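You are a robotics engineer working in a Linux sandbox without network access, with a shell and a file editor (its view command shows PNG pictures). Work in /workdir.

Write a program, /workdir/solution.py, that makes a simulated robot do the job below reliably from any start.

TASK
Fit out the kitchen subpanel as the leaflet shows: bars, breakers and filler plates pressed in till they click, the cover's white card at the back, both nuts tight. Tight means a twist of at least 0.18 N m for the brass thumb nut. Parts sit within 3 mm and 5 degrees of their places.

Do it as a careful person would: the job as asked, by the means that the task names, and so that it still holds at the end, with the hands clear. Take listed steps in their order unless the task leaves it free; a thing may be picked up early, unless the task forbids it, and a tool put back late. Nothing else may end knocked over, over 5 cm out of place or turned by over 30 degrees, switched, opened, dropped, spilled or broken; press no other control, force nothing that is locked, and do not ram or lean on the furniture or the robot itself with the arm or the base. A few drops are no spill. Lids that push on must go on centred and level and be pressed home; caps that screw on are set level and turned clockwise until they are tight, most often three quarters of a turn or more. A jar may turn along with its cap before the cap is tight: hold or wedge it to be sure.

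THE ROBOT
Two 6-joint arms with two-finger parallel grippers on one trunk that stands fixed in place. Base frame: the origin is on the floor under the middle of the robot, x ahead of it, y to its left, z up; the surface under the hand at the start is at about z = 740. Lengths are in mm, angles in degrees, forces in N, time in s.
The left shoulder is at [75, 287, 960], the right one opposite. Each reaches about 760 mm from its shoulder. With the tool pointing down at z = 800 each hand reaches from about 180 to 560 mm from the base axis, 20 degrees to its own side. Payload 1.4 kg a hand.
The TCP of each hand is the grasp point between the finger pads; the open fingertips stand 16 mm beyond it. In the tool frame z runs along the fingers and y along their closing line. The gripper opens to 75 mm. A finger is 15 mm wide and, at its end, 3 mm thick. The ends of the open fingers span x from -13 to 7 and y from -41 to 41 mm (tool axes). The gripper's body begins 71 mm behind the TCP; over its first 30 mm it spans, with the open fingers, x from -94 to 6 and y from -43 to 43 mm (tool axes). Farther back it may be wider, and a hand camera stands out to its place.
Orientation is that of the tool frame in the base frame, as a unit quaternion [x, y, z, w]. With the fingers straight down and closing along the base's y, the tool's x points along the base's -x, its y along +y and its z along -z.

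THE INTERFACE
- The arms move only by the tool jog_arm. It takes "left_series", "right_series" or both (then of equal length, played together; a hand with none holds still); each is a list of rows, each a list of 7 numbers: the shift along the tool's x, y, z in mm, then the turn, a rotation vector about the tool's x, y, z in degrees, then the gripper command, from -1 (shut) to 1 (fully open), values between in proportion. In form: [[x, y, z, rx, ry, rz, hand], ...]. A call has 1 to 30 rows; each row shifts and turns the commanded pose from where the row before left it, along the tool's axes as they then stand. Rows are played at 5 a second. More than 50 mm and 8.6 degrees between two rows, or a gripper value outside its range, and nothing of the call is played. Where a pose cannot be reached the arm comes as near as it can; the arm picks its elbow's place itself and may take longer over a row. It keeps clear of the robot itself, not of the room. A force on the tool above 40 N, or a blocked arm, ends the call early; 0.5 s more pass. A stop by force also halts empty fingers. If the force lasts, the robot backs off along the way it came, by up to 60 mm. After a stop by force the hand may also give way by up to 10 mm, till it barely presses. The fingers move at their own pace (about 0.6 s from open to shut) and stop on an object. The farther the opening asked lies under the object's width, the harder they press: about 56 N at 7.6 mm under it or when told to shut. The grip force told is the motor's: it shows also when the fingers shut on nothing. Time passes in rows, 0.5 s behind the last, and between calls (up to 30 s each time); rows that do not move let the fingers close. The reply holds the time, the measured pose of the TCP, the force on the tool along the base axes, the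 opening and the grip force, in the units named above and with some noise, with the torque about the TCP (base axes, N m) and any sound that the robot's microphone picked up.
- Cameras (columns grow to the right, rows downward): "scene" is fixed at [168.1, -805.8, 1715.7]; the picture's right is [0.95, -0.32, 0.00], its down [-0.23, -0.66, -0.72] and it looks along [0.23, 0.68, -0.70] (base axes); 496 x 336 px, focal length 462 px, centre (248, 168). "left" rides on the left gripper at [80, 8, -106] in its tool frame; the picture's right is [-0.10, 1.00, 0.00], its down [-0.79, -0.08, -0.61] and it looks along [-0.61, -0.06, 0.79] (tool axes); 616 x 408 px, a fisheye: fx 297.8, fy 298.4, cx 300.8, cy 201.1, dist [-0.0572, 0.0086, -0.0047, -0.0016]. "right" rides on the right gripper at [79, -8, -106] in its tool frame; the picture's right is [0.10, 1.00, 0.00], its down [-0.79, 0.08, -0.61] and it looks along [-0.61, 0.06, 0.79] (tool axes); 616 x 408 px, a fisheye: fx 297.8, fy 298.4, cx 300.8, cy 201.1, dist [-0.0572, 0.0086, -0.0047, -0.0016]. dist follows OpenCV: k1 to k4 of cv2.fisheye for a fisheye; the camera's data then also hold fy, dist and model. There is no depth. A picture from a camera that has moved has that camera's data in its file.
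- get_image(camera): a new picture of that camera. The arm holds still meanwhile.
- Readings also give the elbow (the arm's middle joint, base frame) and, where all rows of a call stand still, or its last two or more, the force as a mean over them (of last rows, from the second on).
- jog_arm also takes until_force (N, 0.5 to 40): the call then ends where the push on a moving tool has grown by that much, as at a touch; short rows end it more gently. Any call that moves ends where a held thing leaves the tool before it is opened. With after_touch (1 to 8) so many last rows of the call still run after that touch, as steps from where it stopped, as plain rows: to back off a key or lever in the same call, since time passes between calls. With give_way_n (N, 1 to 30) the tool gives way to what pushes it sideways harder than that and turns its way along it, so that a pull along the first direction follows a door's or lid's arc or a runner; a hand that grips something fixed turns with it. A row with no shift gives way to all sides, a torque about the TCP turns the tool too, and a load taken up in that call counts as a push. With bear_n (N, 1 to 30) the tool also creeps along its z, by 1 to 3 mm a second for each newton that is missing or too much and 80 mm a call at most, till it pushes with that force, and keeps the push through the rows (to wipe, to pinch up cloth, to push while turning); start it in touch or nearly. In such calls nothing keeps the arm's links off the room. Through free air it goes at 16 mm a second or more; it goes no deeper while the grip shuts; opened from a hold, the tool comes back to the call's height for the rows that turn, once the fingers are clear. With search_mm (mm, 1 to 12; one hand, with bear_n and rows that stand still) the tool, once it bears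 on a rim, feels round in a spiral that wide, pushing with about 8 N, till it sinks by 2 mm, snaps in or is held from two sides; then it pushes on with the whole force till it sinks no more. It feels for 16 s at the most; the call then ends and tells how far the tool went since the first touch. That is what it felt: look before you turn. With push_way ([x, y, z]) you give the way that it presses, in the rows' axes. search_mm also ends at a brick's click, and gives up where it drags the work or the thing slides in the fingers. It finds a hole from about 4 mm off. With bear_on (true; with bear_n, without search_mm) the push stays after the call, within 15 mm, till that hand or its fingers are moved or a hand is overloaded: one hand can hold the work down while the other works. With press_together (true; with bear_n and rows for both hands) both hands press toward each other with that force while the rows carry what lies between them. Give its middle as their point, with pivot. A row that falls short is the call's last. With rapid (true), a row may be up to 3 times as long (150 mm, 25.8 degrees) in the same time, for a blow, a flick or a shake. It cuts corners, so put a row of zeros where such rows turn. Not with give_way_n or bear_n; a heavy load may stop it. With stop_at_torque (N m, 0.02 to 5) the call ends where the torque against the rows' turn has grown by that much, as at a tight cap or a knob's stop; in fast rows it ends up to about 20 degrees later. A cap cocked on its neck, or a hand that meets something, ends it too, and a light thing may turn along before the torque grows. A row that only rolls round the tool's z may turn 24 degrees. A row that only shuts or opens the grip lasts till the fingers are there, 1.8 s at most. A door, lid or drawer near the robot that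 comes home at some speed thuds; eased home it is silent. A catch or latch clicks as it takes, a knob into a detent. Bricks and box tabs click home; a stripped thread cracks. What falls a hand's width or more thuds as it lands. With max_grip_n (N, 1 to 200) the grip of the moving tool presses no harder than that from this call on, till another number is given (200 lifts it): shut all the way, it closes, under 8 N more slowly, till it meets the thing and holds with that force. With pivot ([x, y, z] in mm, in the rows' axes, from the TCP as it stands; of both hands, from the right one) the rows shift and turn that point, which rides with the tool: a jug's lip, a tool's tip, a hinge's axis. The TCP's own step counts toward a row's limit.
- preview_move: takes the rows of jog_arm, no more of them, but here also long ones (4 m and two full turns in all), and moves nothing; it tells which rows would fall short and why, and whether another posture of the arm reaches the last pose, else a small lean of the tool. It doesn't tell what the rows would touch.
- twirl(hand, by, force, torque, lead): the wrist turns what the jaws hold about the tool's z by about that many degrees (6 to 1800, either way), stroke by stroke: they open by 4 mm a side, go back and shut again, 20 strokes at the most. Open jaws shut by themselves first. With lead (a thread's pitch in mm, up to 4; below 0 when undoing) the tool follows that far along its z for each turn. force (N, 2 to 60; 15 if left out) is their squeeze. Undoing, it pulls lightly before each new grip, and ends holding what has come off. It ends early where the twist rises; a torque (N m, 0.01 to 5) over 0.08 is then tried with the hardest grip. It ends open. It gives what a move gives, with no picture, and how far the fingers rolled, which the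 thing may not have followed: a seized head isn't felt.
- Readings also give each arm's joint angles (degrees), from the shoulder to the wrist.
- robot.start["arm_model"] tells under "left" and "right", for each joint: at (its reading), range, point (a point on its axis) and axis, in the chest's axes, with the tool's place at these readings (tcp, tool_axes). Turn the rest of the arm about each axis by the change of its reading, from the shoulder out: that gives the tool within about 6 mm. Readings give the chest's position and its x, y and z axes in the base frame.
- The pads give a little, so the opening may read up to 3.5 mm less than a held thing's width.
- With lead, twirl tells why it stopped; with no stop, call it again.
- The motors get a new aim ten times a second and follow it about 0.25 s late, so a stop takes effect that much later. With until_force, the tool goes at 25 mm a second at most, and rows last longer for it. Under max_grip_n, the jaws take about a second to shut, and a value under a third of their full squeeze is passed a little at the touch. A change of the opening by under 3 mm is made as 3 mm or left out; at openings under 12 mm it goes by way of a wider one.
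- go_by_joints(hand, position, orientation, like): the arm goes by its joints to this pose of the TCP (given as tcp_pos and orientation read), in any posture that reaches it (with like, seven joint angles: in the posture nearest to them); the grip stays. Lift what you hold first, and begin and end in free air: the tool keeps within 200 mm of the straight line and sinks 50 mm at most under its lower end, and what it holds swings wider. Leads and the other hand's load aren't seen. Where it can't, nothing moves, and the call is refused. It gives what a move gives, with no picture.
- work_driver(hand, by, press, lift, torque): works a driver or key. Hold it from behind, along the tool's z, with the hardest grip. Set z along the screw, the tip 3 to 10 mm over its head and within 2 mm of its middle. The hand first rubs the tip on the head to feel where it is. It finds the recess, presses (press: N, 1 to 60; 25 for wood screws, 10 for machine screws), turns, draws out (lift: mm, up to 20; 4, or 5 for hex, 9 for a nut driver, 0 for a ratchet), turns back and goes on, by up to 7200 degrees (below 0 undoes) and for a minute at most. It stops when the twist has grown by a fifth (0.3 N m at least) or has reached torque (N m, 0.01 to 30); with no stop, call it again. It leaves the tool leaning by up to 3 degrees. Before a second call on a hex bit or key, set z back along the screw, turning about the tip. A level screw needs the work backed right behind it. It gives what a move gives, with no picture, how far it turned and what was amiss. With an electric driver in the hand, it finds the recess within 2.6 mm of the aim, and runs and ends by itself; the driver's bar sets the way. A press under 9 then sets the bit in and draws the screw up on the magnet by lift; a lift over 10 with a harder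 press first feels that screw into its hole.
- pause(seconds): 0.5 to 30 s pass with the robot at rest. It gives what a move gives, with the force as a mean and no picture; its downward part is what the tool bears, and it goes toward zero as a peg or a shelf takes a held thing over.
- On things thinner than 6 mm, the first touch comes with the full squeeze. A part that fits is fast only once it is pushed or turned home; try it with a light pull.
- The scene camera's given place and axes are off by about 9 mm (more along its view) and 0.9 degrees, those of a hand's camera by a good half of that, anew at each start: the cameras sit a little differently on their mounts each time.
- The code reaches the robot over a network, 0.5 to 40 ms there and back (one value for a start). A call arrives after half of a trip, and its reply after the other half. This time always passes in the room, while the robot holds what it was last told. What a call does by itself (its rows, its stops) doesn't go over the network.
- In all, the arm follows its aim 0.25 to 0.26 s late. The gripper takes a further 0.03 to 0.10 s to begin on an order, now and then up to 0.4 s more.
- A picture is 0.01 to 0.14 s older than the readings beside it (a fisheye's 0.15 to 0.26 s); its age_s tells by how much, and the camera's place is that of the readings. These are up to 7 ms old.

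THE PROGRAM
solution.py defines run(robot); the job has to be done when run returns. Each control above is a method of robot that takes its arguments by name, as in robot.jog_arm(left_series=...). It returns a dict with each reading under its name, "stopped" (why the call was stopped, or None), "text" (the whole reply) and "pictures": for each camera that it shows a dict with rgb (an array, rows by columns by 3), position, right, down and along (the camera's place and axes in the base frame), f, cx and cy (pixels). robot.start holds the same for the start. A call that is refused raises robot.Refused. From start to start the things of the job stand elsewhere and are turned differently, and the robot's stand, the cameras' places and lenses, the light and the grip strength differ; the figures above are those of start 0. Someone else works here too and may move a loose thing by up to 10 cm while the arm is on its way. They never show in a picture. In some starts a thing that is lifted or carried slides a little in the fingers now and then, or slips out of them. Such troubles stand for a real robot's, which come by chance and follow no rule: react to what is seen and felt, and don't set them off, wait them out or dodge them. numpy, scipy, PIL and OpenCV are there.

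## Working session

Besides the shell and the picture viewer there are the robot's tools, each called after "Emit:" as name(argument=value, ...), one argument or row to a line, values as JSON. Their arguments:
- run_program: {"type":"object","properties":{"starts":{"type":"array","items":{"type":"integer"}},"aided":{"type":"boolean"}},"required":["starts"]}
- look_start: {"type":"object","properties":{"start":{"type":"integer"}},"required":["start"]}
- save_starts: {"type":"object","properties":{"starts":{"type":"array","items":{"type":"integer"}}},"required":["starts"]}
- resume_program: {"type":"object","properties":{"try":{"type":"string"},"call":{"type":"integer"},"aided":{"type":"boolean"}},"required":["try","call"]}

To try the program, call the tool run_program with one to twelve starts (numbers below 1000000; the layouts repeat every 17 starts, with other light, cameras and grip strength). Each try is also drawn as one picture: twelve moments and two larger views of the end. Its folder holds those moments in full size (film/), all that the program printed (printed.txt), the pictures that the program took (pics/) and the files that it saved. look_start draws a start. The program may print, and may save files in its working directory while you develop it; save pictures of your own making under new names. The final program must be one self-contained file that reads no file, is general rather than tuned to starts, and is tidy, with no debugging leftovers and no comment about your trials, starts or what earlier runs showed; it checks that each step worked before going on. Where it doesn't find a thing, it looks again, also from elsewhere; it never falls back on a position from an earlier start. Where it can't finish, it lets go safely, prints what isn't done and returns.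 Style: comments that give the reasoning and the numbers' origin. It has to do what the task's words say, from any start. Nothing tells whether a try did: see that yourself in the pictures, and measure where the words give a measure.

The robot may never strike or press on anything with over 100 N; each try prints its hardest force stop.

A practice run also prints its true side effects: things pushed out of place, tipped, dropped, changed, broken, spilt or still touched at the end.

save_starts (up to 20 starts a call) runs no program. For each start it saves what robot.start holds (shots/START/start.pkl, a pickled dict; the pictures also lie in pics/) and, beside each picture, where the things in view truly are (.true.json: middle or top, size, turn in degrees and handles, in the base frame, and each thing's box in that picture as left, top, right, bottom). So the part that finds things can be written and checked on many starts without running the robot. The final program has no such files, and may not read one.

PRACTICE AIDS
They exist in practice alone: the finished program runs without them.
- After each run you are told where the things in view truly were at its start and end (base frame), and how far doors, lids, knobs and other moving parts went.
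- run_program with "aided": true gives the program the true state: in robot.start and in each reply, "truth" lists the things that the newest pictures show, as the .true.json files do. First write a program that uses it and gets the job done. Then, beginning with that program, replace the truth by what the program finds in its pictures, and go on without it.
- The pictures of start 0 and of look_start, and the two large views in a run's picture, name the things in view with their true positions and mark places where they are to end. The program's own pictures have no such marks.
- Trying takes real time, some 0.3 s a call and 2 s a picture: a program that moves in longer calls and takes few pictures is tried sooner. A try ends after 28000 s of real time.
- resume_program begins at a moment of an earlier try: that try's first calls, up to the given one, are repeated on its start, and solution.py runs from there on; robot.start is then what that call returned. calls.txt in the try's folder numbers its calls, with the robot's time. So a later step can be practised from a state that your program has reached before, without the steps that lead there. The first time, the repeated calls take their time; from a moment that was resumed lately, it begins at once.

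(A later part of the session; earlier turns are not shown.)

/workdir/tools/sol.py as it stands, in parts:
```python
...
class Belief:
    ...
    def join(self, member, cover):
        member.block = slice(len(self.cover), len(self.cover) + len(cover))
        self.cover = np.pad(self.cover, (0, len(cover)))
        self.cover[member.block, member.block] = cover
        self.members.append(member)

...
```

```bash
cd /workdir; sed -n '/INSTALL cover/,/INSTALL nut/p' runs/027_start7/log.txt | cut -c1-220 | head -90
```

```text
INSTALL cover [656 t1036 c243] 716MB
  plan 0.1s cover [471. 614. 753.] yaw-31 tilt0 left fam2 tilt10>10 skew0 FINAL
  take [656 t1036 c244]
    look 658 l d0.7/0.1  
    look 660 l d0.7/0.1  
    down [1.7 0.3 2.  0.2 0.4 0.1] [ 1.  1. -0.]
    look 667 l d0.5/0.1 cov:83/468 hand[-0.9  3.7 -9.6  2.3  4.4  1.3]
  took True w20.5/21.2 [-2.5  0.6 -1.5 -4.5 -2.7 -0.5]
  plan 0.0s cover [463. 617. 836.] yaw-30 tilt7 left fam-1 tilt8>9 skew0 FINAL
  insert [667 t1051 c246] tilt9
    look 670 l d1.8/0.4 cov:81/439 bla:32/31 neu:30/57 yel:43/26 hand[-0.   0.  -0.5 -0.1  0.3 -0.1] rel[-15.2   1.3  51.    0.5   2.9  -0.4] F[ 2.  1. -4.] TRUE[-13.9   1.7  48.5] -1.0/3
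    look 672 l d0.5/0.2 cov:83/445 neu:33/42 blu:43/36 hand[-0.3  0.1 -0.   0.  -0.1 -0. ] rel[ 1.9 -1.  36.2 -0.2 -0.4 -0.4] F[-0.  1. -3.] TRUE[ 2.  -0.2 34.5] -1.0/1
    look 674 l d0.2/0.1 cov:81/439 neu:31/41 blu:40/39 hand[ 0.2  0.2 -0.1  0.1  0.1  0. ] rel[-0.3  0.3 29.2  0.1  0.4  0.1] F[ 2. -0. -3.] TRUE[ 0.1  1.  27.5] 0.0/1
    look 676 l d0.6/0.1 cov:79/382 blu:38/36 hand[ 0.2 -0.2  2.7 -2.4 -1.2  0. ] rel[ 3.2 -2.  17.  -2.9 -2.1  0.1] F[-7.  1. 10.] TRUE[ 3.8 -1.5 15.5] 0.0/3
    press 0 moved [ 0.1 -0.1  1.6] [-3.  0. -1.] False
    look 680 l d0.8/0.3 cov:81/443 neu:29/37 blu:41/37 hand[-0.4  0.4 -2.1  0.5  0.9  0.2] rel[ 1.7 -0.3 29.3  0.1  0.5  0.2] F[-2.  1. -4.] TRUE[ 2.1  0.7 27.5] 0.0/1
    look 682 l d0.6/0.2 cov:81/438 neu:29/29 blu:38/38 hand[ 0.1 -0.1  0.1  0.   0.1 -0.1] rel[ 1.1 -1.5 25.4  0.3  0.   0.1] F[-0.  0. -3.] TRUE[ 2.  -0.2 23.5] 0.0/1
    look 684 l d0.8/0.3 cov:81/437 red:47/32 blu:36/40 hand[-0.3  0.2  0.1  0.  -0.1  0.2] rel[-1.3 -1.1 20.5 -0.   0.3 -0.3] F[-1. -1. -4.] TRUE[-0.1 -1.  18.5] -1.0/1
    look 687 l d0.4/0.1 cov:82/423 neu:33/38 blu:43/36 hand[ 0.2 -0.1 -0.3 -0.1  0.  -0.1] rel[ 1.6  0.8 31.2  0.  -0.   0.1] F[-2. -0. -4.] TRUE[ 2.2  1.7 29.5] 0.0/1
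    look 689 l d0.2/0.0 cov:81/436 neu:28/37 blu:41/37 hand[-0.  -0.1  0.2  0.1  0.1  0.1] rel[ 2.7 -0.1 29.5 -0.2 -0.3  0.1] F[ 0. -0. -3.] TRUE[ 4.1  0.5 27.5] 0.0/0
    look 691 l d0.4/0.1 cov:81/435 neu:36/31 gre:49/28 blu:37/38 hand[ 0.3  0.3 -0.1  0.  -0.   0. ] rel[ 0.3  0.4 24.2  0.3 -0.2  0. ] F[-4.  1. -3.] TRUE[ 1.2  1.9 21.5] 0.0/1
      ! 692 stopped in row 6 (left hand): the force on the tool passed its limit at 40 N (the readings are from after the stop); the commanded pose is now the measured one 
 SETBACK [692 t1090 c260] stopped in row 6 (left hand): the force on the tool passed its limit at 40 N (the readings are from after the stop); the commanded pose is now the measured one
  plan 0.0s cover [513. 288. 806.] yaw8 tilt1 left fam-1 tilt10>10 skew0 FINAL
  insert [692 t1090 c260] tilt10
    look 695 l d0.5/0.1 cov:82/449 bla:40/31 neu:31/52 blu:43/40 hand[-0.6 -4.6 -4.3 -2.4  1.7 -2.1] rel[-8.8 -5.6 50.4 -2.4  3.2 -2.5] F[ 2.  0. -4.] TRUE[-7.7 -5.1 48.5] -3.0/4
    look 697 l d0.4/0.1 cov:83/449 neu:32/35 blu:40/37 hand[-0.   0.3  0.1 -0.  -0.  -0. ] rel[-2.3 -2.6 33.7 -0.4  0.7 -0.4] F[ 1. -0. -4.] TRUE[-1.2 -1.9 31.5] -1.0/1
    look 699 l d0.5/0.1 cov:82/451 neu:29/18 blu:38/35 hand[-0.  -0.2 -0.1  0.  -0.  -0. ] rel[ 0.4 -0.9 29.5  0.1  0.1 -0. ] F[ 0.  0. -4.] TRUE[ 2.  -0.2 27.5] 0.0/1
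    look 701 l d1.2/0.2 cov:80/427 blu:42/29 hand[ 0.1 -1.2  4.2 -3.3 -1.9 -0.4] rel[ 2.9 -1.7 17.2 -3.7 -2.6 -0.3] F[-7.  1. 12.] TRUE[ 3.8 -1.5 15.5] 0.0/4
    press 0 moved [-0.3 -0.9  1.3] [-2.  0. -2.] False
    look 705 l d0.2/0.1 cov:83/437 bla:46/24 neu:32/16 hand[-0.1  0.1 -1.4  0.1  0.6  0. ] rel[ 2.7 -0.2 33.3 -0.4 -0.1 -0. ] F[-1.  0. -4.] TRUE[ 4.2  1.5 31.5] 0.0/0
    look 707 l d0.2/0.0 cov:82/434 bla:40/25 neu:35/15 hand[0.2 0.  0.3 0.1 0.  0. ] rel[ 1.4 -0.6 29.1 -0.1  0.3  0. ] F[ 0.  1. -4.] TRUE[ 3.1  0.6 27.5] 0.0/0
    look 709 l d0.1/0.0 cov:81/440 bla:45/32 neu:33/24 blu:45/27 hand[ 0.2 -0.  -0.6 -0.1  0.  -0. ] rel[-1.6  0.4 23.9  0.3  0.3  0.1] F[ 0. -0. -4.] TRUE[ 0.2  2.  22.5] 0.0/1
    look 711 l d0.7/0.2 cov:82/434 neu:31/25 blu:49/47 blu:45/27 hand[-0.5 -0.1  0.2  0.   0.   0. ] rel[ 1.5 -0.8 20.2  0.1 -0.2 -0.2] F[ 1.  0. -3.] TRUE[ 3.1  0.6 18.5] 0.0/1
    look 714 l d0.7/0.1 cov:84/437 neu:29/15 hand[ 0.   0.  -0.1  0.   0.  -0. ] rel[ 1.6 -1.2 31.7 -0.4 -0.2 -0.1] F[-1. -0. -3.] TRUE[ 3.  -0.4 29.5] 0.0/0
    look 716 l d0.6/0.1 cov:84/440 bla:45/25 hand[-0.  0. -0. -0.  0.  0.] rel[ 1.5 -1.1 28.9 -0.3 -0.2 -0.1] F[-1.  0. -3.] TRUE[ 3.  -0.4 27.5] 0.0/0
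    follow cover
    look 718 l d1.8/0.3 cov:80/405 blu:40/27 hand[ 0.  -0.8  1.3 -1.9 -0.6 -0.2] rel[ 3.1 -1.3 17.1 -2.4 -1.6 -0.1] F[-7.  0. 10.] TRUE[ 4.  -0.5 15.5] 0.0/2
    press 0 moved [-0.5  0.3  1.6] [-2. -0. -1.] False
    look 722 l d0.7/0.2 cov:80/412 bla:42/20 neu:33/20 blu:46/20 hand[ 0.4  0.4 -0.  -0.   0.1  0.1] rel[ 3.9  0.5 33.1 -0.2 -0.5  0.3] F[-1.  0. -4.] TRUE[ 6.3  2.2 30.5] 0.0/1
    look 724 l d0.3/0.1 cov:81/439 bla:49/24 neu:41/26 hand[-0.2 -0.  -0.1  0.   0.  -0. ] rel[ 2.1 -0.7 29.7  0.4 -0.2 -0.1] F[ 0.  0. -5.] TRUE[ 4.1  0.5 27.5] 0.0/1
    look 726 l d1.3/0.3 cov:79/404 enc:72/20 bla:43/28 blu:46/25 hand[ 0.3 -0.6 -0.2  0.   0.  -0.1] rel[ 4.9 -0.9 21.4  0.5 -0.9 -0.9] F[-4. -1. 16.] TRUE[ 4.8 -1.6 20.5] -1.0/1
    press 0 moved [0.3 0.9 2.2] [-2. -0. -3.] False
    look 730 l d0.5/0.3 cov:82/436 bla:47/25 neu:40/18 hand[-0.5  0.4 -0.1 -0.  -0.   0. ] rel[ 1.   0.4 29.9  0.  -0.3  0.1] F[ 0. -0. -4.] TRUE[ 3.2  1.6 27.5] 0.0/1
    look 732 l d0.7/0.1 cov:81/433 neu:36/20 hand[ 0.  -0.1 -0.   0.   0.   0.1] rel[-1.7  1.1 26.2  0.  -0.1  0.3] F[ 1. -0. -4.] TRUE[ 0.2  2.  23.5] 0.0/1
    look 734 l d1.8/0.2 cov:80/435 bla:48/33 blu:45/26 hand[ 0.  -1.3  0.5 -1.9 -0.3 -0.5] rel[ 3.  -1.4 17.2 -2.7 -1.8  0. ] F[-5.  0. 10.] TRUE[ 4.  -0.5 15.5] 0.0/3
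    press 0 moved [-0.6 -0.9  1.2] [ 2. -0. -2.] False
    look 738 l d0.7/0.1 cov:82/435 bla:45/21 hand[ 0.2  0.1 -0.  -0.   0.1 -0.1] rel[ 3.2  0.4 33.  -0.6 -0.3  0. ] F[-0.  1. -4.] TRUE[ 5.2  1.4 30.5] 0.0/0
    look 740 l d0.3/0.1 cov:81/439 hand[-0.2  0.  -0.3  0.  -0.   0.1] rel[ 1.3 -0.2 28.8  0.1  0.  -0.1] F[-1.  1. -4.] TRUE[ 3.1  0.6 26.5] 0.0/1
    look 742 l d0.7/0.2 cov:80/441 bla:49/29 hand[ 0.  0. -0.  0.  0. -0.] rel[ 0.9  0.1 24.2  0.   0.  -0.2] F[ 0.  0. -3.] TRUE[ 2.1  0.7 22.5] 0.0/1
    look 744 l d0.6/0.1 cov:80/439 bla:46/31 blu:49/29 hand[0.4 0.1 0.  0.  0.  0. ] rel[ 1.  -0.1 19.5  0.   0.1 -0.3] F[ 1.  0. -5.] TRUE[ 2.1  0.7 17.5] 0.0/1
    look 747 l d0.7/0.1 cov:82/441 hand[-0.4 -0.  -0.1  0.   0.   0. ] rel[ 2.9  0.9 36.5 -0.3 -0.8 -0.1] F[ 0. -1. -4.] TRUE[ 4.2  1.5 34.5] 0.0/1
    look 749 l d0.7/0.2 cov:82/438 hand[ 0.1  0.1 -0.  -0.   0.   0. ] rel[-0.4  2.5 28.2  0.1  0.3  0.6] F[ 0. -0. -3.] TRUE[ 1.5  3.8 26.5] 0.0/1
    look 751 l d1.4/0.2 cov:79/446 bla:44/32 hand[ 0.4 -0.8  4.9 -4.  -2.2 -0.1] rel[ 2.7  2.4 17.2 -3.8 -2.5  0.5] F[-7.  1. 12.] TRUE[ 4.5  3.5 15.5] 0.0/4
    press 0 moved [-0.4 -0.3  2.2] [-4.  1. -2.] False
    look 755 l d0.8/0.2 cov:81/450 bla:40/25 hand[-0.1  0.2 -0.  -0.   0.1  0. ] rel[ 2.  -2.7 29.9 -0.7 -0.4  0.1] F[-1.  0. -4.] TRUE[ 3.8 -1.5 27.5] 0.0/0
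    look 757 l d1.4/0.2 cov:81/445 bla:44/28 hand[-0.2  0.1 -0.7  0.   0.1 -0. ] rel[ 1.5 -1.5 28.   0.1 -0.3  0. ] F[-2.  0. -4.] TRUE[ 3.  -0.4 24.5] 0.0/1
    look 759 l d1.2/0.3 cov:78/444 bla:38/31 hand[ 0.3 -0.1  0.6  0.   0.1  0. ] rel[-0.  -2.2 22.4  0.   0.4 -0.5] F[-1. -0. -5.] TRUE[ 1.9 -1.2 20.5] -1.0/1
    look 761 l d1.8/0.2 cov:79/426 hand[-1.  -1.2  0.4 -4.1 -1.2 -0.5] rel[ 1.6 -1.2 14.8 -4.  -2.1 -0.2] F[-4.  0. 11.] TRUE[ 4.  -0.5 15.5] 0.0/4
    press 0 moved [-0.8 -0.4  1.3] [-2.  1. -3.] False
 SETBACK [763 t1182 c298] it doesn't go home
  plan 0.0s cover [513. 288. 839.] yaw8 tilt4 None
  PUT BACK [763 t1182 c298]
    press 0 moved [ 5.3 -3.4 -1.9] [-5. -5. -2.] False
 SETBACK [771 t1199 c298] no way to bring it to its place
 RECOVER [771 t1199 c298] ['cover']
    look 773 l d0.9/0.2 enc:80/142 
    look 775 l d1.1/0.2 enc:78/194 
    look 777 l d0.4/0.1  
   choose True cover [490. 613. 753.] yaw-31 tilt0
  plan 0.0s cover [490. 613. 753.] yaw-31 tilt0 left fam1 tilt10>10 skew0 FINAL
  take [777 t1210 c301]
    look 779 l d1.6/0.2  
    look 781 l d1.5/0.2  
    down [-0.1  0.   0.2 -0.1  0.2  0. ] [-2. -1.  0.]
    look 788 l d1.4/0.5 cov:82/418 hand[-1.5  0.4 -9.6  2.1  4.8  0.5]
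  took True w20.8/21.2 [ 0.9  1.  -0.8 -5.1 -1.5  0.4]
  plan 0.0s cover [480. 617. 833.] yaw-30 tilt8 left fam-1 tilt8>10 skew0 FINAL
  insert [788 t1224 c302] tilt10
    look 791 l d0.7/0.3 cov:80/395 bla:39/29 neu:29/59 hand[ 0.6 -0.  -0.1 -0.1  0.  -0.1] rel[-13.5   1.8  48.2   0.7   2.9  -0.8] F[ 2. -0. -4.] TRUE[-11.8   2.5  46.5] -1.0/3
    look 793 l d1.1/0.1 cov:80/392 enc:68/58 neu:27/44 hand[-0.2  0.1  0.2  0.1  0.1  0.1] rel[ 2.2  1.2 38.8 -0.  -0.9 -0. ] F[ 0.  0. -4.] TRUE[ 3.2  1.6 37.5] 0.0/1
    look 795 l d0.5/0.0 cov:76/391 enc:65/33 neu:29/41 blu:41/39 hand[ 0.   0.1 -0.2 -0.1  0.   0.1] rel[-0.1 -0.5 27.9 -0.   0.1  0. ] F[ 0.  0. -3.] TRUE[-0.1 -1.  27.5] 0.0/0
    look 797 l d1.8/0.2 cov:78/388 enc:75/46 blu:42/37 hand[-0.1 -0.3  4.1 -3.5 -1.8  0. ] rel[ 3.8 -1.5 16.6 -3.7 -2.5  0. ] F[-7.  1. 11.] TRUE[ 3.8 -1.5 15.5] 0.0/4
    press 0 moved [ 0. -1.  4.] [-4. -0. -3.] False
    look 801 l d0.9/0.1 cov:79/389 enc:66/54 neu:35/38 blu:40/38 hand[-0.5  0.5 -3.3  1.5  1.6  0. ] rel[ 2.3  0.1 30.3  1.2  0.8  0.2] F[ 2. -0. -4.] TRUE[ 3.  -0.4 29.5] 0.0/2
    look 803 l d1.5/0.3 cov:77/390 enc:70/23 red:49/34 neu:36/19 blu:40/44 hand[ 0.2 -0.2  0.1  0.  -0.  -0. ] rel[-0.2 -3.2 23.5  0.2  0.6 -0.7] F[ 1. -0. -5.] TRUE[ 0.6 -3.1 22.5] -1.0/1
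    look 805 l d1.1/0.1 cov:77/395 enc:83/23 red:47/32 blu:38/44 hand[-0.  0.  0.  0. -0.  0.] rel[-0.6  0.1 18.2 -0.2 -0.1 -0.2] F[ 0.  0. -4.] TRUE[ 0.   0.  17.5] 0.0/0
    look 807 l d1.4/0.2 cov:73/350 enc:79/22 hand[ 0.3  0.2  3.2  3.  -1.4 -0.1] rel[ 0.9 -1.   9.2  2.8 -1.5 -0.2] F[-5.  1.  5.] TRUE[ 0.9 -1.1  8.5] 0.0/3
    press 0 moved [-0.8  0.1  1.2] [-1. -0. -4.] False
    look 811 l d0.6/0.1 cov:79/375 enc:65/41 neu:25/45 blu:47/37 hand[-0.2 -0.3 -1.6 -0.   0.8 -0.1] rel[ 1.8  1.  31.   0.   0.2  0.4] F[-1.  0. -4.] TRUE[ 2.1  0.7 29.5] 0.0/0
```

```bash
cd /workdir; cat > tools/t51.py <<'E'
# landings per insert: pre/post offsets
import sys,re
for f in sys.argv[2:]:
    L=open(f).read().split('\n');name=''
    for i,l in enumerate(L):
        if l.startswith('INSTALL'): name=l[8:l.index('[')].strip()
        if sys.argv[1] not in name: continue
        if l.startswith('  insert'): print(f.split('/')[1][4:],name,l.strip())
        if l.startswith('    press') and 'rel' in ''.join(L[i-2:i]) :
            looks=[x for x in L[max(i-8,0):i] if ' rel[' in x][-2:]
            if len(looks)<2: continue
            g=lambda x:'%s T%s'%(re.sub(r'\s+',' ',x[x.index('rel')+3:x.index('] F')+1]),re.sub(r'\s+',' ',x[x.index('TRUE')+4:]) if 'TRUE' in x else '')
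            print('    ',g(looks[0]),'->',g(looks[1]),l.split()[1],l.split()[-1])
E
python3 tools/t51.py cover runs/027_start*/log.txt | cut -c1-200
```

```text
start0 cover insert [396 t644 c170] tilt12
     [-0.7 0.5 29.3 0.2 0.2 0.3] T[-1.1 0.9 28.5] 0.0/0 -> [-0. 0.1 1.1 0.1 0.4 -0.1] T[-1.1 0.9 -0.5] 0.0/0 0 False
start1 cover insert [296 t459 c135] tilt3
     [ 0.8 -0.4 28.7 -0.1 -0.5 -0.1] T[-0.1 -1. 27.5] 0.0/1 -> [-0.4 -0.5 1.2 -0.2 -0. 0.1] T[-1. 0.1 0.5] 0.0/0 0 False
start2 cover insert [763 t1189 c257] tilt4
     [-0.5 0.6 28.2 0.1 -0. -0.1] T[-0.5 0.9 27.5] 0.0/0 -> [-0.4 0.1 0.5 -0.1 -0. -0.1] T[-1.4 0.4 -0.5] 0.0/0 0 False
start4 cover insert [542 t828 c192] tilt11
     [ 1. -0.1 29.2 0.1 -0.1 -0. ] T[ 1. -0.1 27.5] 0.0/0 -> [ 0.5 -0.8 0.8 -0.4 -0.1 -0. ] T[ 0.9 -1.1 -0.5] 0.0/0 0 False
start7 cover insert [667 t1051 c246] tilt9
     [-0.3 0.3 29.2 0.1 0.4 0.1] T[ 0.1 1. 27.5] 0.0/1 -> [ 3.2 -2. 17. -2.9 -2.1 0.1] T[ 3.8 -1.5 15.5] 0.0/3 0 False
start7 cover insert [692 t1090 c260] tilt10
     [ 0.4 -0.9 29.5 0.1 0.1 -0. ] T[ 2. -0.2 27.5] 0.0/1 -> [ 2.9 -1.7 17.2 -3.7 -2.6 -0.3] T[ 3.8 -1.5 15.5] 0.0/4 0 False
     [ 1.5 -1.1 28.9 -0.3 -0.2 -0.1] T[ 3. -0.4 27.5] 0.0/0 -> [ 3.1 -1.3 17.1 -2.4 -1.6 -0.1] T[ 4. -0.5 15.5] 0.0/2 0 False
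     [ 2.1 -0.7 29.7 0.4 -0.2 -0.1] T[ 4.1 0.5 27.5] 0.0/1 -> [ 4.9 -0.9 21.4 0.5 -0.9 -0.9] T[ 4.8 -1.6 20.5] -1.0/1 0 False
     [-1.7 1.1 26.2 0. -0.1 0.3] T[ 0.2 2. 23.5] 0.0/1 -> [ 3. -1.4 17.2 -2.7 -1.8 0. ] T[ 4. -0.5 15.5] 0.0/3 0 False
     [-0.4 2.5 28.2 0.1 0.3 0.6] T[ 1.5 3.8 26.5] 0.0/1 -> [ 2.7 2.4 17.2 -3.8 -2.5 0.5] T[ 4.5 3.5 15.5] 0.0/4 0 False
     [-0. -2.2 22.4 0. 0.4 -0.5] T[ 1.9 -1.2 20.5] -1.0/1 -> [ 1.6 -1.2 14.8 -4. -2.1 -0.2] T[ 4. -0.5 15.5] 0.0/4 0 False
start7 cover insert [788 t1224 c302] tilt10
     [-0.1 -0.5 27.9 -0. 0.1 0. ] T[-0.1 -1. 27.5] 0.0/0 -> [ 3.8 -1.5 16.6 -3.7 -2.5 0. ] T[ 3.8 -1.5 15.5] 0.0/4 0 False
     [-0.6 0.1 18.2 -0.2 -0.1 -0.2] T[ 0. 0. 17.5] 0.0/0 -> [ 0.9 -1. 9.2 2.8 -1.5 -0.2] T[ 0.9 -1.1 8.5] 0.0/3 0 False
     [ 1.8 1. 31. 0. 0.2 0.4] T[ 2.1 0.7 29.5] 0.0/0 -> [ 4.7 -0.9 20.9 -0.1 -0.6 -0.7] T[ 5. -0.6 20.5] -1.0/0 0 False
     [-2.2 -0.2 21.7 -0.1 -0.1 0. ] T[-2. 0.2 20.5] 0.0/0 -> [ 0.7 -0.9 1.1 -0.4 -0.4 -0.1] T[ 0.9 -1.1 0.5] 0.0/0 0 False
start8 cover insert [443 t665 c164] tilt10
     [ 1. -0.3 25.8 -0.1 -0.2 -0.1] T[ 2.2 -0.6 24.5] 0.0/0 -> [ 4.1 1.8 16. -3.3 -2.6 -0.3] T[ 3.5 1. 15.5] 0.0/4 0 False
     [ 0.4 -0.8 19.3 0.3 0.2 -0.4] T[ 1.5 -1.3 18.5] 0.0/1 -> [ 0.2 0.3 1.1 -0.2 -0.4 -0. ] T[ 0.7 0.8 -0.5] 0.0/0 0 False
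```

```bash
cd /workdir; python3 tools/t51.py filler runs/027_start*/log.txt | cut -c1-170; python3 tools/t51.py nut runs/027_start*/log.txt | cut -c1-170
```

```text
start1 filler insert [512 t952 c183] tilt11
     [-0.3 0.2 24.7 0. 0.3 0.1] T[-0.5 -0.5 24.5] 0.0/2 -> [-0.7 -0.3 0.3 -0.1 1.3 -0.2] T[-0.5 0.5 1.5] 0.0/2 24 True
start1 filler insert [534 t983 c188] tilt21
     [-0.3 -0.3 27.9 0. -0.1 0. ] T[-0.4 0.5 27.5] 0.0/1 -> [ 0.7 -0. 1.8 -0. 0.3 -0.2] T[-0.4 0.5 1.5] 0.0/1 24 True
start2 filler insert [1003 t1717 c304] tilt9
     [-0.2 0.3 22.9 0.2 0.1 -0.2] T[-0.1 -0.3 22.5] 0.0/1 -> [-0.3 0.9 0.9 0.3 0.4 -0.2] T[-0.6 0.5 1.5] 0.0/1 24 True
start2 filler insert [1028 t1757 c311] tilt9
     [-0.2 0.2 22.6 0. 0.2 -0.2] T[ 0.1 -0.2 22.5] 0.0/1 -> [ 1.1 -0. 4.7 -0.2 -1.2 -0.2] T[-0.8 -0.7 4.5] 0.0/0 24 True
start4 filler insert [852 t1436 c263] tilt10
     [ 0.4 0.9 30.3 0.4 -0. 0.1] T[-0.6 -1.3 30.5] -1.0/1 -> [-0.8 0.9 1. 0.1 0.3 0.1] T[ 0.5 -0.4 1.5] -1.0/0 24 True
start4 filler insert [941 t1551 c282] tilt9
     [ 0.3 -0.2 19.2 -0.1 -0.4 0. ] T[ 0.2 -0.9 19.5] 0.0/1 -> [ 1.4 -0.8 1.1 -0.4 -0.3 0.1] T[ 1.2 -1.1 1.5] 0.0/1 24 False
     [ 0.3 -0.2 19.2 -0.1 -0.4 0. ] T[ 0.2 -0.9 19.5] 0.0/1 -> [ 1.4 -0.8 1.1 -0.4 -0.3 0.1] T[ 1.2 -1.1 1.5] 0.0/1 31 False
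     [ 0.1 0.2 20.8 -0. -0. -0.1] T[-0.6 0.2 19.5] 0.0/1 -> [ 1.1 -0.4 1.2 -0.3 -0.1 -0.1] T[ 1.2 -1.1 1.5] 0.0/1 24 False
     [ 0.1 0.2 20.8 -0. -0. -0.1] T[-0.6 0.2 19.5] 0.0/1 -> [ 1.1 -0.4 1.2 -0.3 -0.1 -0.1] T[ 1.2 -1.1 1.5] 0.0/1 31 False
start4 filler insert [1011 t1643 c301] tilt10
     [-0.3 0.4 27.4 0. -0. -0.2] T[-0.6 0.2 27.5] 1.0/2 -> [ 1.5 -0.8 1.2 -0.4 0.1 0.3] T[ 1.2 -1.1 1.5] 1.0/2 24 False
start4 filler insert [1056 t1699 c312] tilt10
     [ 0.6 -0.1 20.6 -0. -0.1 -0.1] T[ 0.2 -0.9 20.5] 0.0/2 -> [ 1.6 -1. 0.9 -0.4 -0.4 0.2] T[ 1.2 -1.1 1.5] 0.0/1 24 True
start7 filler insert [1122 t1871 c382] tilt11
     [-0.7 1. 26.9 0. 0.1 -0.1] T[-0.3 0.9 27.5] 0.0/0 -> [ 0.6 0.3 4.1 -0.2 0.1 -0.1] T[ 0.5 -0.2 4.5] 0.0/0 24 True
start7 filler insert [1165 t1940 c393] tilt21
     [ 0.2 -0.1 25.8 -0.1 -0.1 -0.1] T[ 0.1 -0.4 25.5] 0.0/1 -> [ 1.8 -0.8 0.9 0. -1.2 -0.3] T[ 1.1 -0.6 1.5] 0.0/1 24 True
start8 filler insert [832 t1378 c250] tilt9
     [-0.7 0.8 19. -0.2 0.1 0.1] T[-1. 0.6 19.5] 0.0/2 -> [ 1.3 0.4 0.1 0. 0.2 -0. ] T[1.1 0. 0.5] 0.0/1 0 True
start8 filler insert [881 t1448 c260] tilt11
     [ 0.2 -0.2 27.8 -0.1 -0. 0. ] T[ 0.3 -0.4 27.5] 0.0/2 -> [ 1.4 0.8 1.1 0.5 -1.9 -0.2] T[1. 0.4 1.5] 0.0/2 24 False
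     [ 0.2 -0.2 27.8 -0.1 -0. 0. ] T[ 0.3 -0.4 27.5] 0.0/2 -> [ 1.4 0.8 1.1 0.5 -1.9 -0.2] T[1. 0.4 1.5] 0.0/2 31 False
     [ 0.1 0.3 17.2 0.2 0.2 0.1] T[ 0.3 -0.4 17.5] 0.0/2 -> [ 1.6 0.5 1. 0.6 -2. -0.6] T[ 1.7 -0.3 1.5] 0.0/2 24 False
     [ 0.1 0.3 17.2 0.2 0.2 0.1] T[ 0.3 -0.4 17.5] 0.0/2 -> [ 1.6 0.5 1. 0.6 -2. -0.6] T[ 1.7 -0.3 1.5] 0.0/2 31 False
     [ 0.5 -0.6 22.7 -0.2 0.4 -0.2] T[ 1.1 -1. 22.5] 0.0/1 -> [ 1.2 0.2 1. 0.1 -1. -0.1] T[1. 0.4 1.5] 0.0/1 24 False
     [ 0.5 -0.6 22.7 -0.2 0.4 -0.2] T[ 1.1 -1. 22.5] 0.0/1 -> [ 1.2 0.2 1. 0.1 -1. -0.1] T[1. 0.4 1.5] 0.0/1 31 False
     [-1.1 -0.7 24.2 0. 0. 0. ] T[-1.8 -1.2 24.5] 0.0/2 -> [ 1. 0.5 1.1 0.4 -2. -0.1] T[1. 0.4 1.5] 0.0/3 24 False
     [-1.1 -0.7 24.2 0. 0. 0. ] T[-1.8 -1.2 24.5] 0.0/2 -> [ 1. 0.5 1.1 0.4 -2. -0.1] T[1. 0.4 1.5] 0.0/3 31 False
     [ 1.1 1.5 17.5 0.4 -0. 0. ] T[ 1.6 1.1 17.5] 0.0/1 -> [ 1.3 0.4 1.1 0.3 -2.3 -0.3] T[1. 0.4 1.5] 0.0/2 24 False
     [ 1.1 1.5 17.5 0.4 -0. 0. ] T[ 1.6 1.1 17.5] 0.0/1 -> [ 1.3 0.4 1.1 0.3 -2.3 -0.3] T[1. 0.4 1.5] 0.0/2 31 False
     [ 1.2 -1.6 18.3 -0.1 -0.3 0.2] T[ 1.1 -2.4 18.5] 0.0/2 -> [ 1.2 0.5 1.2 0.7 -2.1 -0.1] T[1. 0.4 1.5] 0.0/2 24 False
     [ 1.2 -1.6 18.3 -0.1 -0.3 0.2] T[ 1.1 -2.4 18.5] 0.0/2 -> [ 1.2 0.5 1.2 0.7 -2.1 -0.1] T[1. 0.4 1.5] 0.0/2 31 False
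start8 filler insert [987 t1595 c286] tilt9
     [ 0.5 -1.2 21.7 0.1 0. 0.1] T[ 0.4 -1.8 21.5] 0.0/2 -> [ 1.1 0.3 0.2 0.4 -0.1 -0.1] T[1. 0.4 0.5] 0.0/1 0 True
start0 nut insert [482 t793 c214] tilt51
     [ 0.5 -1.1 20.6 -0.2 0.3 0. ] T[-0.3 5.1 20. ] -19.0/2 -> [ 2.2 -8.5 8.5 -0.9 1.2 0.3] T[ 2.1 11.4 8. ] -18.0/3 0 False
     [ 0.2 -1.1 22.8 -0.1 0. 0.1] T[-0.2 4.1 22. ] -19.0/3 -> [-0.6 -8.6 8.9 -3.1 -0.7 0.1] T[ 4.2 10.6 8. ] -18.0/4 0 False
     [-1.4 -1.5 25.1 1. 1.1 0.1] T[ 0.8 4.3 24. ] -18.0/2 -> [ 1.2 -8.8 9. -3. -1.6 0.2] T[ 3.1 11.5 8. ] -18.0/4 0 False
     [ 0.2 0.1 24.8 -0.8 0.1 -0.1] T[-1.2 4. 24. ] -19.0/1 -> [ 1.7 -8.4 9.7 -0.3 0.6 0.1] T[ 2.1 11.4 9. ] -18.0/2 0 False
     [ 1.9 -1. 24.1 -0.3 -0.7 -0.3] T[-2.3 4.9 23. ] -19.0/2 -> [ 1.1 -8.9 9.7 -1.8 -0.3 0. ] T[ 3.2 10.5 9. ] -18.0/3 0 False
     [-0.4 2.3 19.9 0.3 -0.1 -0. ] T[-1.9 1. 19. ] -18.0/1 -> [-1.5 0.8 13.3 -0.1 -1.1 0.4] T[ 0. 2.2 12. ] -18.0/2 0 False
start0 nut insert [558 t881 c235] tilt10
     [-0.3 0.8 22.5 0.1 -0.2 -0.2] T[ 1.2 0.3 21. ] -3.0/2 -> [-0.8 0.7 6.4 -0.2 -0.4 -0.1] T[0.2 0.2 5. ] -4.0/0 0 False
start0 nut insert [609 t961 c252] tilt52
     [ 0.3 -0.6 23.1 -0.4 -0.4 0. ] T[ 3. -1.8 23. ] -62.0/1 -> [-1.6 -0.2 6. 0.4 2.8 0.1] T[ 0.8 -0.1 5. ] -61.0/0 0 False
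start1 nut insert [321 t500 c146] tilt28
     [-0.7 -0.4 21.4 0.6 -0.2 -0.1] T[ 0.7 0.7 20. ] 61.0/2 -> [-2. -1.2 7. -0.9 1.4 0.4] T[-0.4 -0.2 5. ] 61.0/0 0 False
start1 nut insert [414 t724 c168] tilt29
     [-0.5 0.7 16. 0.3 -0.4 -0.1] T[ 1.4 0.2 15. ] -36.0/2 -> [ 1.1 0.4 6.7 -0.7 0.9 0.1] T[-0.6 0.3 5. ] -38.0/0 0 False
start2 nut insert [790 t1234 c268] tilt8
     [ 0.4 0.3 25.8 -0.6 -0.1 0.2] T[-1. -0.3 25. ] 20.0/3 -> [-0.1 -0.2 6. -1. 0.8 -0.1] T[-0.1 0.2 5. ] 19.0/0 0 False
start2 nut insert [886 t1460 c284] tilt1
     [ 0.3 -0.2 26.6 0. 0.1 -0. ] T[ 0.1 -0.2 26. ] 63.0/2 -> [1.1 0.5 6. 0. 0.1 0.1] T[ 0.1 -0.2 5. ] 63.0/0 0 False
start4 nut insert [567 t870 c204] tilt39
     [ 0.2 -0.5 25.3 0.1 -0.6 -0.2] T[ 2.9 0.4 23. ] 26.0/1 -> [10.5 -3.8 8.9 1.6 -0.7 -0.1] T[9.6 5.5 7. ] 25.0/5 0 False
     [ 0.7 -1.6 22.2 -0.9 -0.4 -0.3] T[ 2.9 0.4 19. ] 25.0/4 -> [ 8.5 -2.7 15.6 -0.8 -1.6 -0.3] T[ 8.5 4.7 13. ] 25.0/3 0 False
     [ 1.7 -1. 25.6 -1.1 -0.7 -0.4] T[ 3. 1.4 23. ] 25.0/4 -> [10.8 1.8 10.4 -0.8 -3.6 0.3] T[7.2 9.9 8. ] 25.0/5 0 False
     [-2.5 1. 16.6 -0.8 0.1 0.1] T[-1.2 -0. 14. ] 25.0/5 -> [-1.2 1.6 7.8 -1. -0.5 0.4] T[-1.1 1. 5. ] 24.0/0 0 False
start4 nut insert [730 t1179 c241] tilt1
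     [ 0.6 -0.4 20.2 -0.2 -0.1 -0.2] T[ 0.1 -0.8 19. ] 28.0/1 -> [ 1.3 0. 7.1 0.4 -0. -0.2] T[ 0.1 -0.8 5. ] 29.0/0 0 False
start7 nut insert [866 t1344 c340] tilt40
     [ 0.7 0.1 17.4 -0. -0. 0. ] T[-0.5 1.1 17. ] -16.0/1 -> [-0.3 0.3 4.7 -0.6 0.2 -0.6] T[0.4 0. 5. ] -16.0/0 0 False
start7 nut insert [966 t1576 c356] tilt49
     [ 0.7 -0.4 25.5 0.7 0.2 -0.3] T[ 0.6 -0.1 25. ] -13.0/1 -> [ 0.1 0.5 5.7 0.5 -0.4 -0.1] T[ 0.6 -0.1 5. ] -11.0/0 0 False
start8 nut insert [481 t720 c183] tilt42
     [-1.8 0.6 29.5 -0.4 0.5 -0.4] T[ 1.3 -0. 29. ] -26.0/2 -> [-1. -0.4 6.1 -0.6 2. -0.2] T[-0.1 -0.1 5. ] -25.0/0 0 False
start8 nut insert [630 t1028 c214] tilt29
     [ 0.7 -1.3 13.1 0.3 0.1 0.2] T[-0.6 -0.6 12. ] -50.0/1 -> [-0.1 0.1 12.2 0.5 0.4 0.1] T[ 0.8 -0.5 11. ] -50.0/1 0 False
     [-0.4 0.3 17.5 0.9 1. -0.1] T[ 0.8 -0.5 17. ] -50.0/1 -> [ 0.7 -0.6 6.3 0.2 0.2 -0. ] T[ 0.8 -0.5 5. ] -51.0/0 0 False
```

```bash
cd /workdir; python3 tools/t51.py breaker runs/027_start*/log.txt | cut -c1-150 | awk '/insert/{h=$0;n=0;next}{n++; if(n==1){f=$0; if($NF!="True"){print h;print f}else ok++} else print $0} END{print ok" first time"}'; python3 tools/t51.py bar runs/027_start[0134678]/log.txt | cut -c1-150 | awk '/insert/{h=$0;n=0;next}{n++; if(n==1){f=$0; if($NF!="True"){print h;print f}else ok++} else print $0} END{print ok" first time"}'
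```

```text
start0 blue breaker insert [274 t463 c136] tilt20
     [ 0.6 -0.4 21.9 0.2 -0.2 -0.1] T[ 0.7 0.1 21. ] 0.0/0 -> [ 0.5 1. 1.8 -0.6 0.2 -0.2] T[0.6 1.1 1. ] 0.0/1 24 False
start3 yellow breaker insert [295 t477 c137] tilt50
     [ 0.5 -0. 26.6 0.2 0.1 0.5] T[ 0. -0.2 25. ] 0.0/1 -> [-1.5 -0.6 8.5 0. 1.6 -0.7] T[-1.2 -0.9 7. ] -1.0/1 0 False
     [ 0.7 0.4 13.1 -0.3 0.7 0.1] T[ 0.3 0.8 12. ] 0.0/0 -> [-3.5 -2.5 9.8 -0.6 0.6 -0.2] T[-3.7 -2.2 9. ] 0.0/1 0 False
     [ 0.7 0.8 23.5 0.1 -0.7 -0.3] T[ 0.3 0.8 22. ] 0.0/1 -> [-1.6 -1. 8.5 -0.8 1.3 -0.2] T[-1.2 -0.9 7. ] 0.0/1 0 False
     [-1.5 -0.4 17.1 0. 0.3 -0.1] T[-0.9 0.1 16. ] 0.0/0 -> [-2.2 -1.6 9. -0.1 1.4 -0. ] T[-2.2 -0.6 8. ] 0.0/0 0 False
     [ 0.3 0.6 12.1 0. 0.8 0.1] T[ 0.3 0.8 11. ] 0.0/1 -> [-2.3 -0.2 8.6 -0.4 0.9 0. ] T[-1.9 0.4 8. ] 0.0/1 0 False
     [ 1. -1.1 17.9 0.2 -0.4 -0.2] T[ 1. -0.5 17. ] 0.0/1 -> [-1.3 -2.7 7.5 0.4 1.7 0.1] T[-0.9 -3.1 6. ] 0.0/0 0 False
47 first time
13 first time
```

```bash
cd /workdir; sed -n '/INSTALL filler \[87/,$p' runs/027_start4/log.txt | cut -c1-210 | head -120
```

```text
(no output)
```

```bash
cd /workdir; sed -n '/insert \[941/,$p' runs/027_start4/log.txt | cut -c1-230 | sed 's/the commanded pose.*//' | head -75
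```

```text
  insert [941 t1551 c282] tilt9
    look 943 l d4.9/1.0 fil:76/69 hand[-0.2 -0.4  0.2 -0.   0.2 -0.2] rel[-16.    5.5  54.    0.1   1.3  -0.3] F[-7.  1. -2.] TRUE[-12.4   2.9  58.5] 0.0/1
    look 945 l d4.3/1.0 fil:68/80 hand[ 0.2 -0.  -0.1 -0.1 -0.2  0. ] rel[ 0.3 -1.2 36.8 -0.5 -0.6 -0.1] F[-7.  2. -1.] TRUE[ 1.9 -3.2 40.5] 0.0/1
    look 947 l d2.0/0.2 fil:58/73 hand[-0.1  0.   0.1  0.   0.1  0.2] rel[ 1.8 -0.5 29.4 -0.  -0.4  0.5] F[ 2. -0.  0.] TRUE[ 1.2 -1.1 29.5] 0.0/0
    look 949 l d2.7/0.3 fil:50/75 hand[ 0.1  0.  -0.   0.1 -0.  -0.2] rel[-2.2  1.7 18.8  0.6  0.7 -0.1] F[-7.  2. -1.] TRUE[-1.6  0.3 21.5] 0.0/1
    look 952 l d3.9/0.1 lea:45/161 car:35/98 fil:63/73 hand[-0.1 -0.1  0.4 -0.2  0.2  0.1] rel[-10.9   4.4  23.7   1.1   3.   -0.2] F[ 8. -2.  2.] TRUE[-11.3   3.7  24.5] 0.0/3
    look 954 l d1.1/0.2 fil:59/80 hand[ 0.1  0.  -0.1  0.1 -0.1  0.1] rel[ 2.2 -1.4 20.6 -0.3 -0.6  0.2] F[ 6. -2.  1.] TRUE[ 1.1 -2.1 19.5] 0.0/1
    look 956 l d0.6/0.2 fil:57/77 hand[-0.   0.   0.   0.  -0.  -0.1] rel[ 0.3 -0.2 19.2 -0.1 -0.4  0. ] F[-2.  1.  0.] TRUE[ 0.2 -0.9 19.5] 0.0/1
    look 958 l d1.9/0.3 fil:49/49 hand[-0.   0.1  0.  -0.1  0.3  0.1] rel[ 1.4 -0.8  1.1 -0.4 -0.3  0.1] F[ 3. -2.  4.] TRUE[ 1.2 -1.1  1.5] 0.0/1
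    press 24 moved [ 0.6 -0.5  5.7] [-4.  1. -1.] False
    press 31 moved [-0.4  0.3  0.3] [-3.  1. -1.] False
    look 963 l d0.4/0.1 fil:56/79 hand[ 0.  -0.  -0.   0.2 -0.3 -0.1] rel[ 0.1  0.2 20.8 -0.  -0.  -0.1] F[ 5. -3.  0.] TRUE[-0.6  0.2 19.5] 0.0/1
    look 965 l d1.6/0.2 fil:50/49 hand[-0.   0.   0.1 -0.2  0.2  0. ] rel[ 1.1 -0.4  1.2 -0.3 -0.1 -0.1] F[ 6. -3.  4.] TRUE[ 1.2 -1.1  1.5] 0.0/1
    press 24 moved [ 1.7 -0.2  5. ] [ 9. -3.  0.] False
    press 31 moved [-1.1  0.8 -0. ] [-9.  2. -1.] False
    look 970 l d3.4/0.6 fil:55/67 hand[-0.  -0.1  0.   0.1 -0.3 -0.2] rel[-2.3  2.2 26.   0.2 -0.3 -0.1] F[-7.  3. -0.] TRUE[-1.5  1.3 28.5] 0.0/1
      ! 971 stopped in row 3 (left hand): the force on the tool passed its limit at 40 N (the readings are from after the stop); 
 SETBACK [971 t1594 c289] stopped in row 3 (left hand): the force on the tool passed its limit at 40 N (the readings are from after the stop); 
  plan 0.1s filler [553. 146. 820.] yaw7 tilt1 left fam-1 tilt10>9 skew0 [498. 192. 799.] up1.0
  set_down [971 t1594 c289]
    look 974 l d2.8/0.6 enc:53/35 blu:10/32 yel:15/39 blu:35/18 red:23/27 bla:36/67 red:37/40 fil:63/76 fil:9/62 nut:10/40 n hand[ 0.2  0.2 -0.2 -0.2 -0.5  0.4]
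    look 976 l d2.9/0.4 enc:59/39 blu:31/23 gre:24/26 yel:34/28 blu:19/33 red:41/29 bla:41/67 fil:67/59 fil:6/24 nut:12/42 n hand[ 0.  -0.   0.1  0.  -0.3 -0.2]
    down [ 0.7 -0.7  0.5  0.2  0.2  0.1] [0. 1. 0.]
    look 982 l d2.3/0.4 cov:38/315 enc:54/45 blu:27/43 gre:31/33 yel:26/20 blu:31/46 red:42/27 bla:39/67 fil:19/46 nut:13/42 
  lies filler [498. 191. 804.] yaw-69 tilt1 [-0.  -0.3 -2.3 -1.  -1.1 -0.3]
  plan 0.0s filler [498. 191. 804.] yaw-69 tilt1 left fam0 tilt11>10 skew0 FINAL
  take [982 t1608 c292]
    follow cover
    look 984 l d1.0/0.2 enc:54/46 blu:28/43 gre:31/34 yel:31/28 blu:31/47 red:41/27 bla:39/68 fil:15/48 nut:11/42 nut:27/48 
    look 986 l d2.2/0.3 enc:70/35 
    down [ 0.4 -0.2  1.2  0.3 -0.3 -0.1] [0. 0. 0.]
    look 991 l d1.6/0.3 enc:77/41 fil:71/65 hand[-0.7  0.   0.2  0.2 -0.2 -0.2]
  took True w48.2/48.8 [ 0.3  0.  -1.5 -0.1  0.1  0.2]
  plan 0.1s filler [498. 193. 853.] yaw-69 tilt2 left fam-1 tilt12>10 skew0 [480. 201. 798.] up1.0
  set_down [991 t1619 c295]
    look 993 l d1.4/0.3 enc:64/22 fil:59/62 hand[-0.1  0.3  0.2 -0.  -0.2 -0.1]
    look 995 l d1.8/0.3 enc:68/20 fil:66/52 hand[ 0.1 -0.2 -0.1 -0.  -0.3  0.4]
    down [ 0.6 -0.4 -1.3  0.2  0.3 -0.3] [-1. -1.  0.]
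    look 1001 l d1.4/0.2 enc:70/25 
  lies filler [479. 202. 804.] yaw-40 tilt1 [-1.3  0.4 -1.2 -0.8 -0.7 -0.2]
  plan 0.0s filler [479. 202. 804.] yaw-40 tilt1 left fam0 tilt11>10 skew0 FINAL
  take [1001 t1631 c298]
    look 1003 l d0.9/0.1 enc:67/21 
    look 1005 l d1.7/0.2 enc:69/23 
    down [ 0.2 -0.3  1.5  0.3  0.1  0.2] [ 1. -0. -0.]
    look 1011 l d1.4/0.2 enc:71/23 fil:68/58 hand[-0.5  0.  -0.4  0.  -0.5 -0. ]
  took True w48.2/48.8 [ 0.4  0.  -1.1 -0.  -0.6  0. ]
  plan 0.0s filler [479. 203. 855.] yaw-40 tilt2 left fam-1 tilt11>10 skew0 FINAL
  insert [1011 t1643 c301] tilt10
    look 1013 l d0.3/0.1 fil:77/73 hand[ 0.3 -0.1  0.4  0.4  0.2 -0.4] rel[-9.2  5.6 59.1  0.3 -0.1 -0.2] F[-2.  0. -1.] TRUE[-9.   5.4 58.5] 1.0/2
    look 1015 l d1.0/0.1 fil:66/72 hand[-0.4  0.1 -0.2  0.1 -0.1  0.2] rel[-1.5  2.  31.9  0.4  0.  -0. ] F[-2.  1. -1.] TRUE[-1.5  1.3 31.5] 1.0/2
    look 1017 l d0.4/0.1 fil:66/73 hand[-0.1 -0.   0.1 -0.   0.1 -0.1] rel[-0.3  0.4 27.4  0.  -0.  -0.2] F[-2.  1. -1.] TRUE[-0.6  0.2 27.5] 1.0/2
    look 1019 l d0.9/0.1 fil:56/44 hand[ 0.3  0.  -0.3 -0.3  0.2  0.2] rel[ 1.5 -0.8  1.2 -0.4  0.1  0.3] F[ 6. -2.  5.] TRUE[ 1.2 -1.1  1.5] 1.0/2
    press 24 moved [ 1.4 -0.8  4.3] [ 7. -2.  1.] False
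      ! 1021 stopped in row 12 (left hand): the arm was blocked; 
    press 31 moved [-2.1 -2.2 -4. ] [-8.  3. -1.] False
    look 1024 l d1.5/0.4 fil:59/69 hand[-0.1 -0.1  0.3 -0.1 -0.8 -0.1] rel[-3.4  3.2 15.5  0.7  0.6  0.3] F[ 9. -3.  0.] TRUE[-3.3  2.6 15.5] 1.0/3
    look 1027 l d2.9/0.7 fil:67/70 hand[-0.4  0.   0.4 -0.2  0.4  0.3] rel[-12.8   6.5  24.7   1.2   3.   -0. ] F[ 7. -2.  7.] TRUE[-13.    6.   24.5] 0.0/4
    look 1029 l d0.7/0.1 fil:68/72 hand[ 0.  -0.   0.   0.2  0.  -0.2] rel[-12.8   6.4  24.6   1.2   2.7  -0.2] F[-2.  1.  5.] TRUE[-13.    6.   24.5] 0.0/4
    look 1031 l d1.4/0.3 fil:67/73 hand[-0.  -0.  -0.  -0.4 -0.   0.2] rel[-11.6   5.7  24.4   0.8   2.4   0. ] F[ 4. -0. 10.] TRUE[-12.    5.8  24.5] 0.0/4
    follow cover
    look 1033 l d3.0/0.4 blu:4/45 gre:26/52 blu:16/54 fil:58/74 nut:13/44 hand[ 0.2  0.  -0.1  0.3 -0.3 -0.2] rel[14.5 -6.8 13.7 -1.6 -4.2 -0.5] F[-4.  2.  2.] TRUE[15.2 -9.1  7.5] 0.0/2
      ! 1034 stopped in row 4 (left hand): the force on the tool passed its limit at 40 N (the readings are from after the stop); 
 SETBACK [1034 t1672 c306] stopped in row 4 (left hand): the force on the tool passed its limit at 40 N (the readings are from after the stop); 
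  plan 0.1s filler [560. 142. 817.] yaw8 tilt3 left fam-1 tilt12>9 skew0 [498. 188. 795.] up1.0
  set_down [1034 t1672 c307]
    follow cover
    look 1037 l d1.1/0.1 enc:41/21 blu:12/22 yel:14/34 red:18/27 bla:14/67 red:22/31 fil:60/75 fil:19/46 nut:7/42 nut:22/47 hand[-0.3  0.4 -0.1  0.1 -0.   0.1]
    look 1039 l d0.9/0.2 enc:71/17 fil:69/67 hand[ 0.5  0.1 -0.1 -0.2 -0.3 -0.3]
    down [-0.5 -0.8 -2.3  0.1  0.1 -0.3] [ 2. -1.  4.]
    look 1047 l d1.1/0.2 enc:68/28 
  lies filler [498. 187. 803.] yaw-60 tilt2 [ 0.4 -0.9  0.6 -0.2 -1.6  1.1]
  plan 0.0s filler [498. 187. 803.] yaw-60 tilt2 left fam0 tilt12>10 skew0 FINAL
  take [1047 t1688 c309]
    look 1049 l d1.2/0.2 enc:68/21 
```

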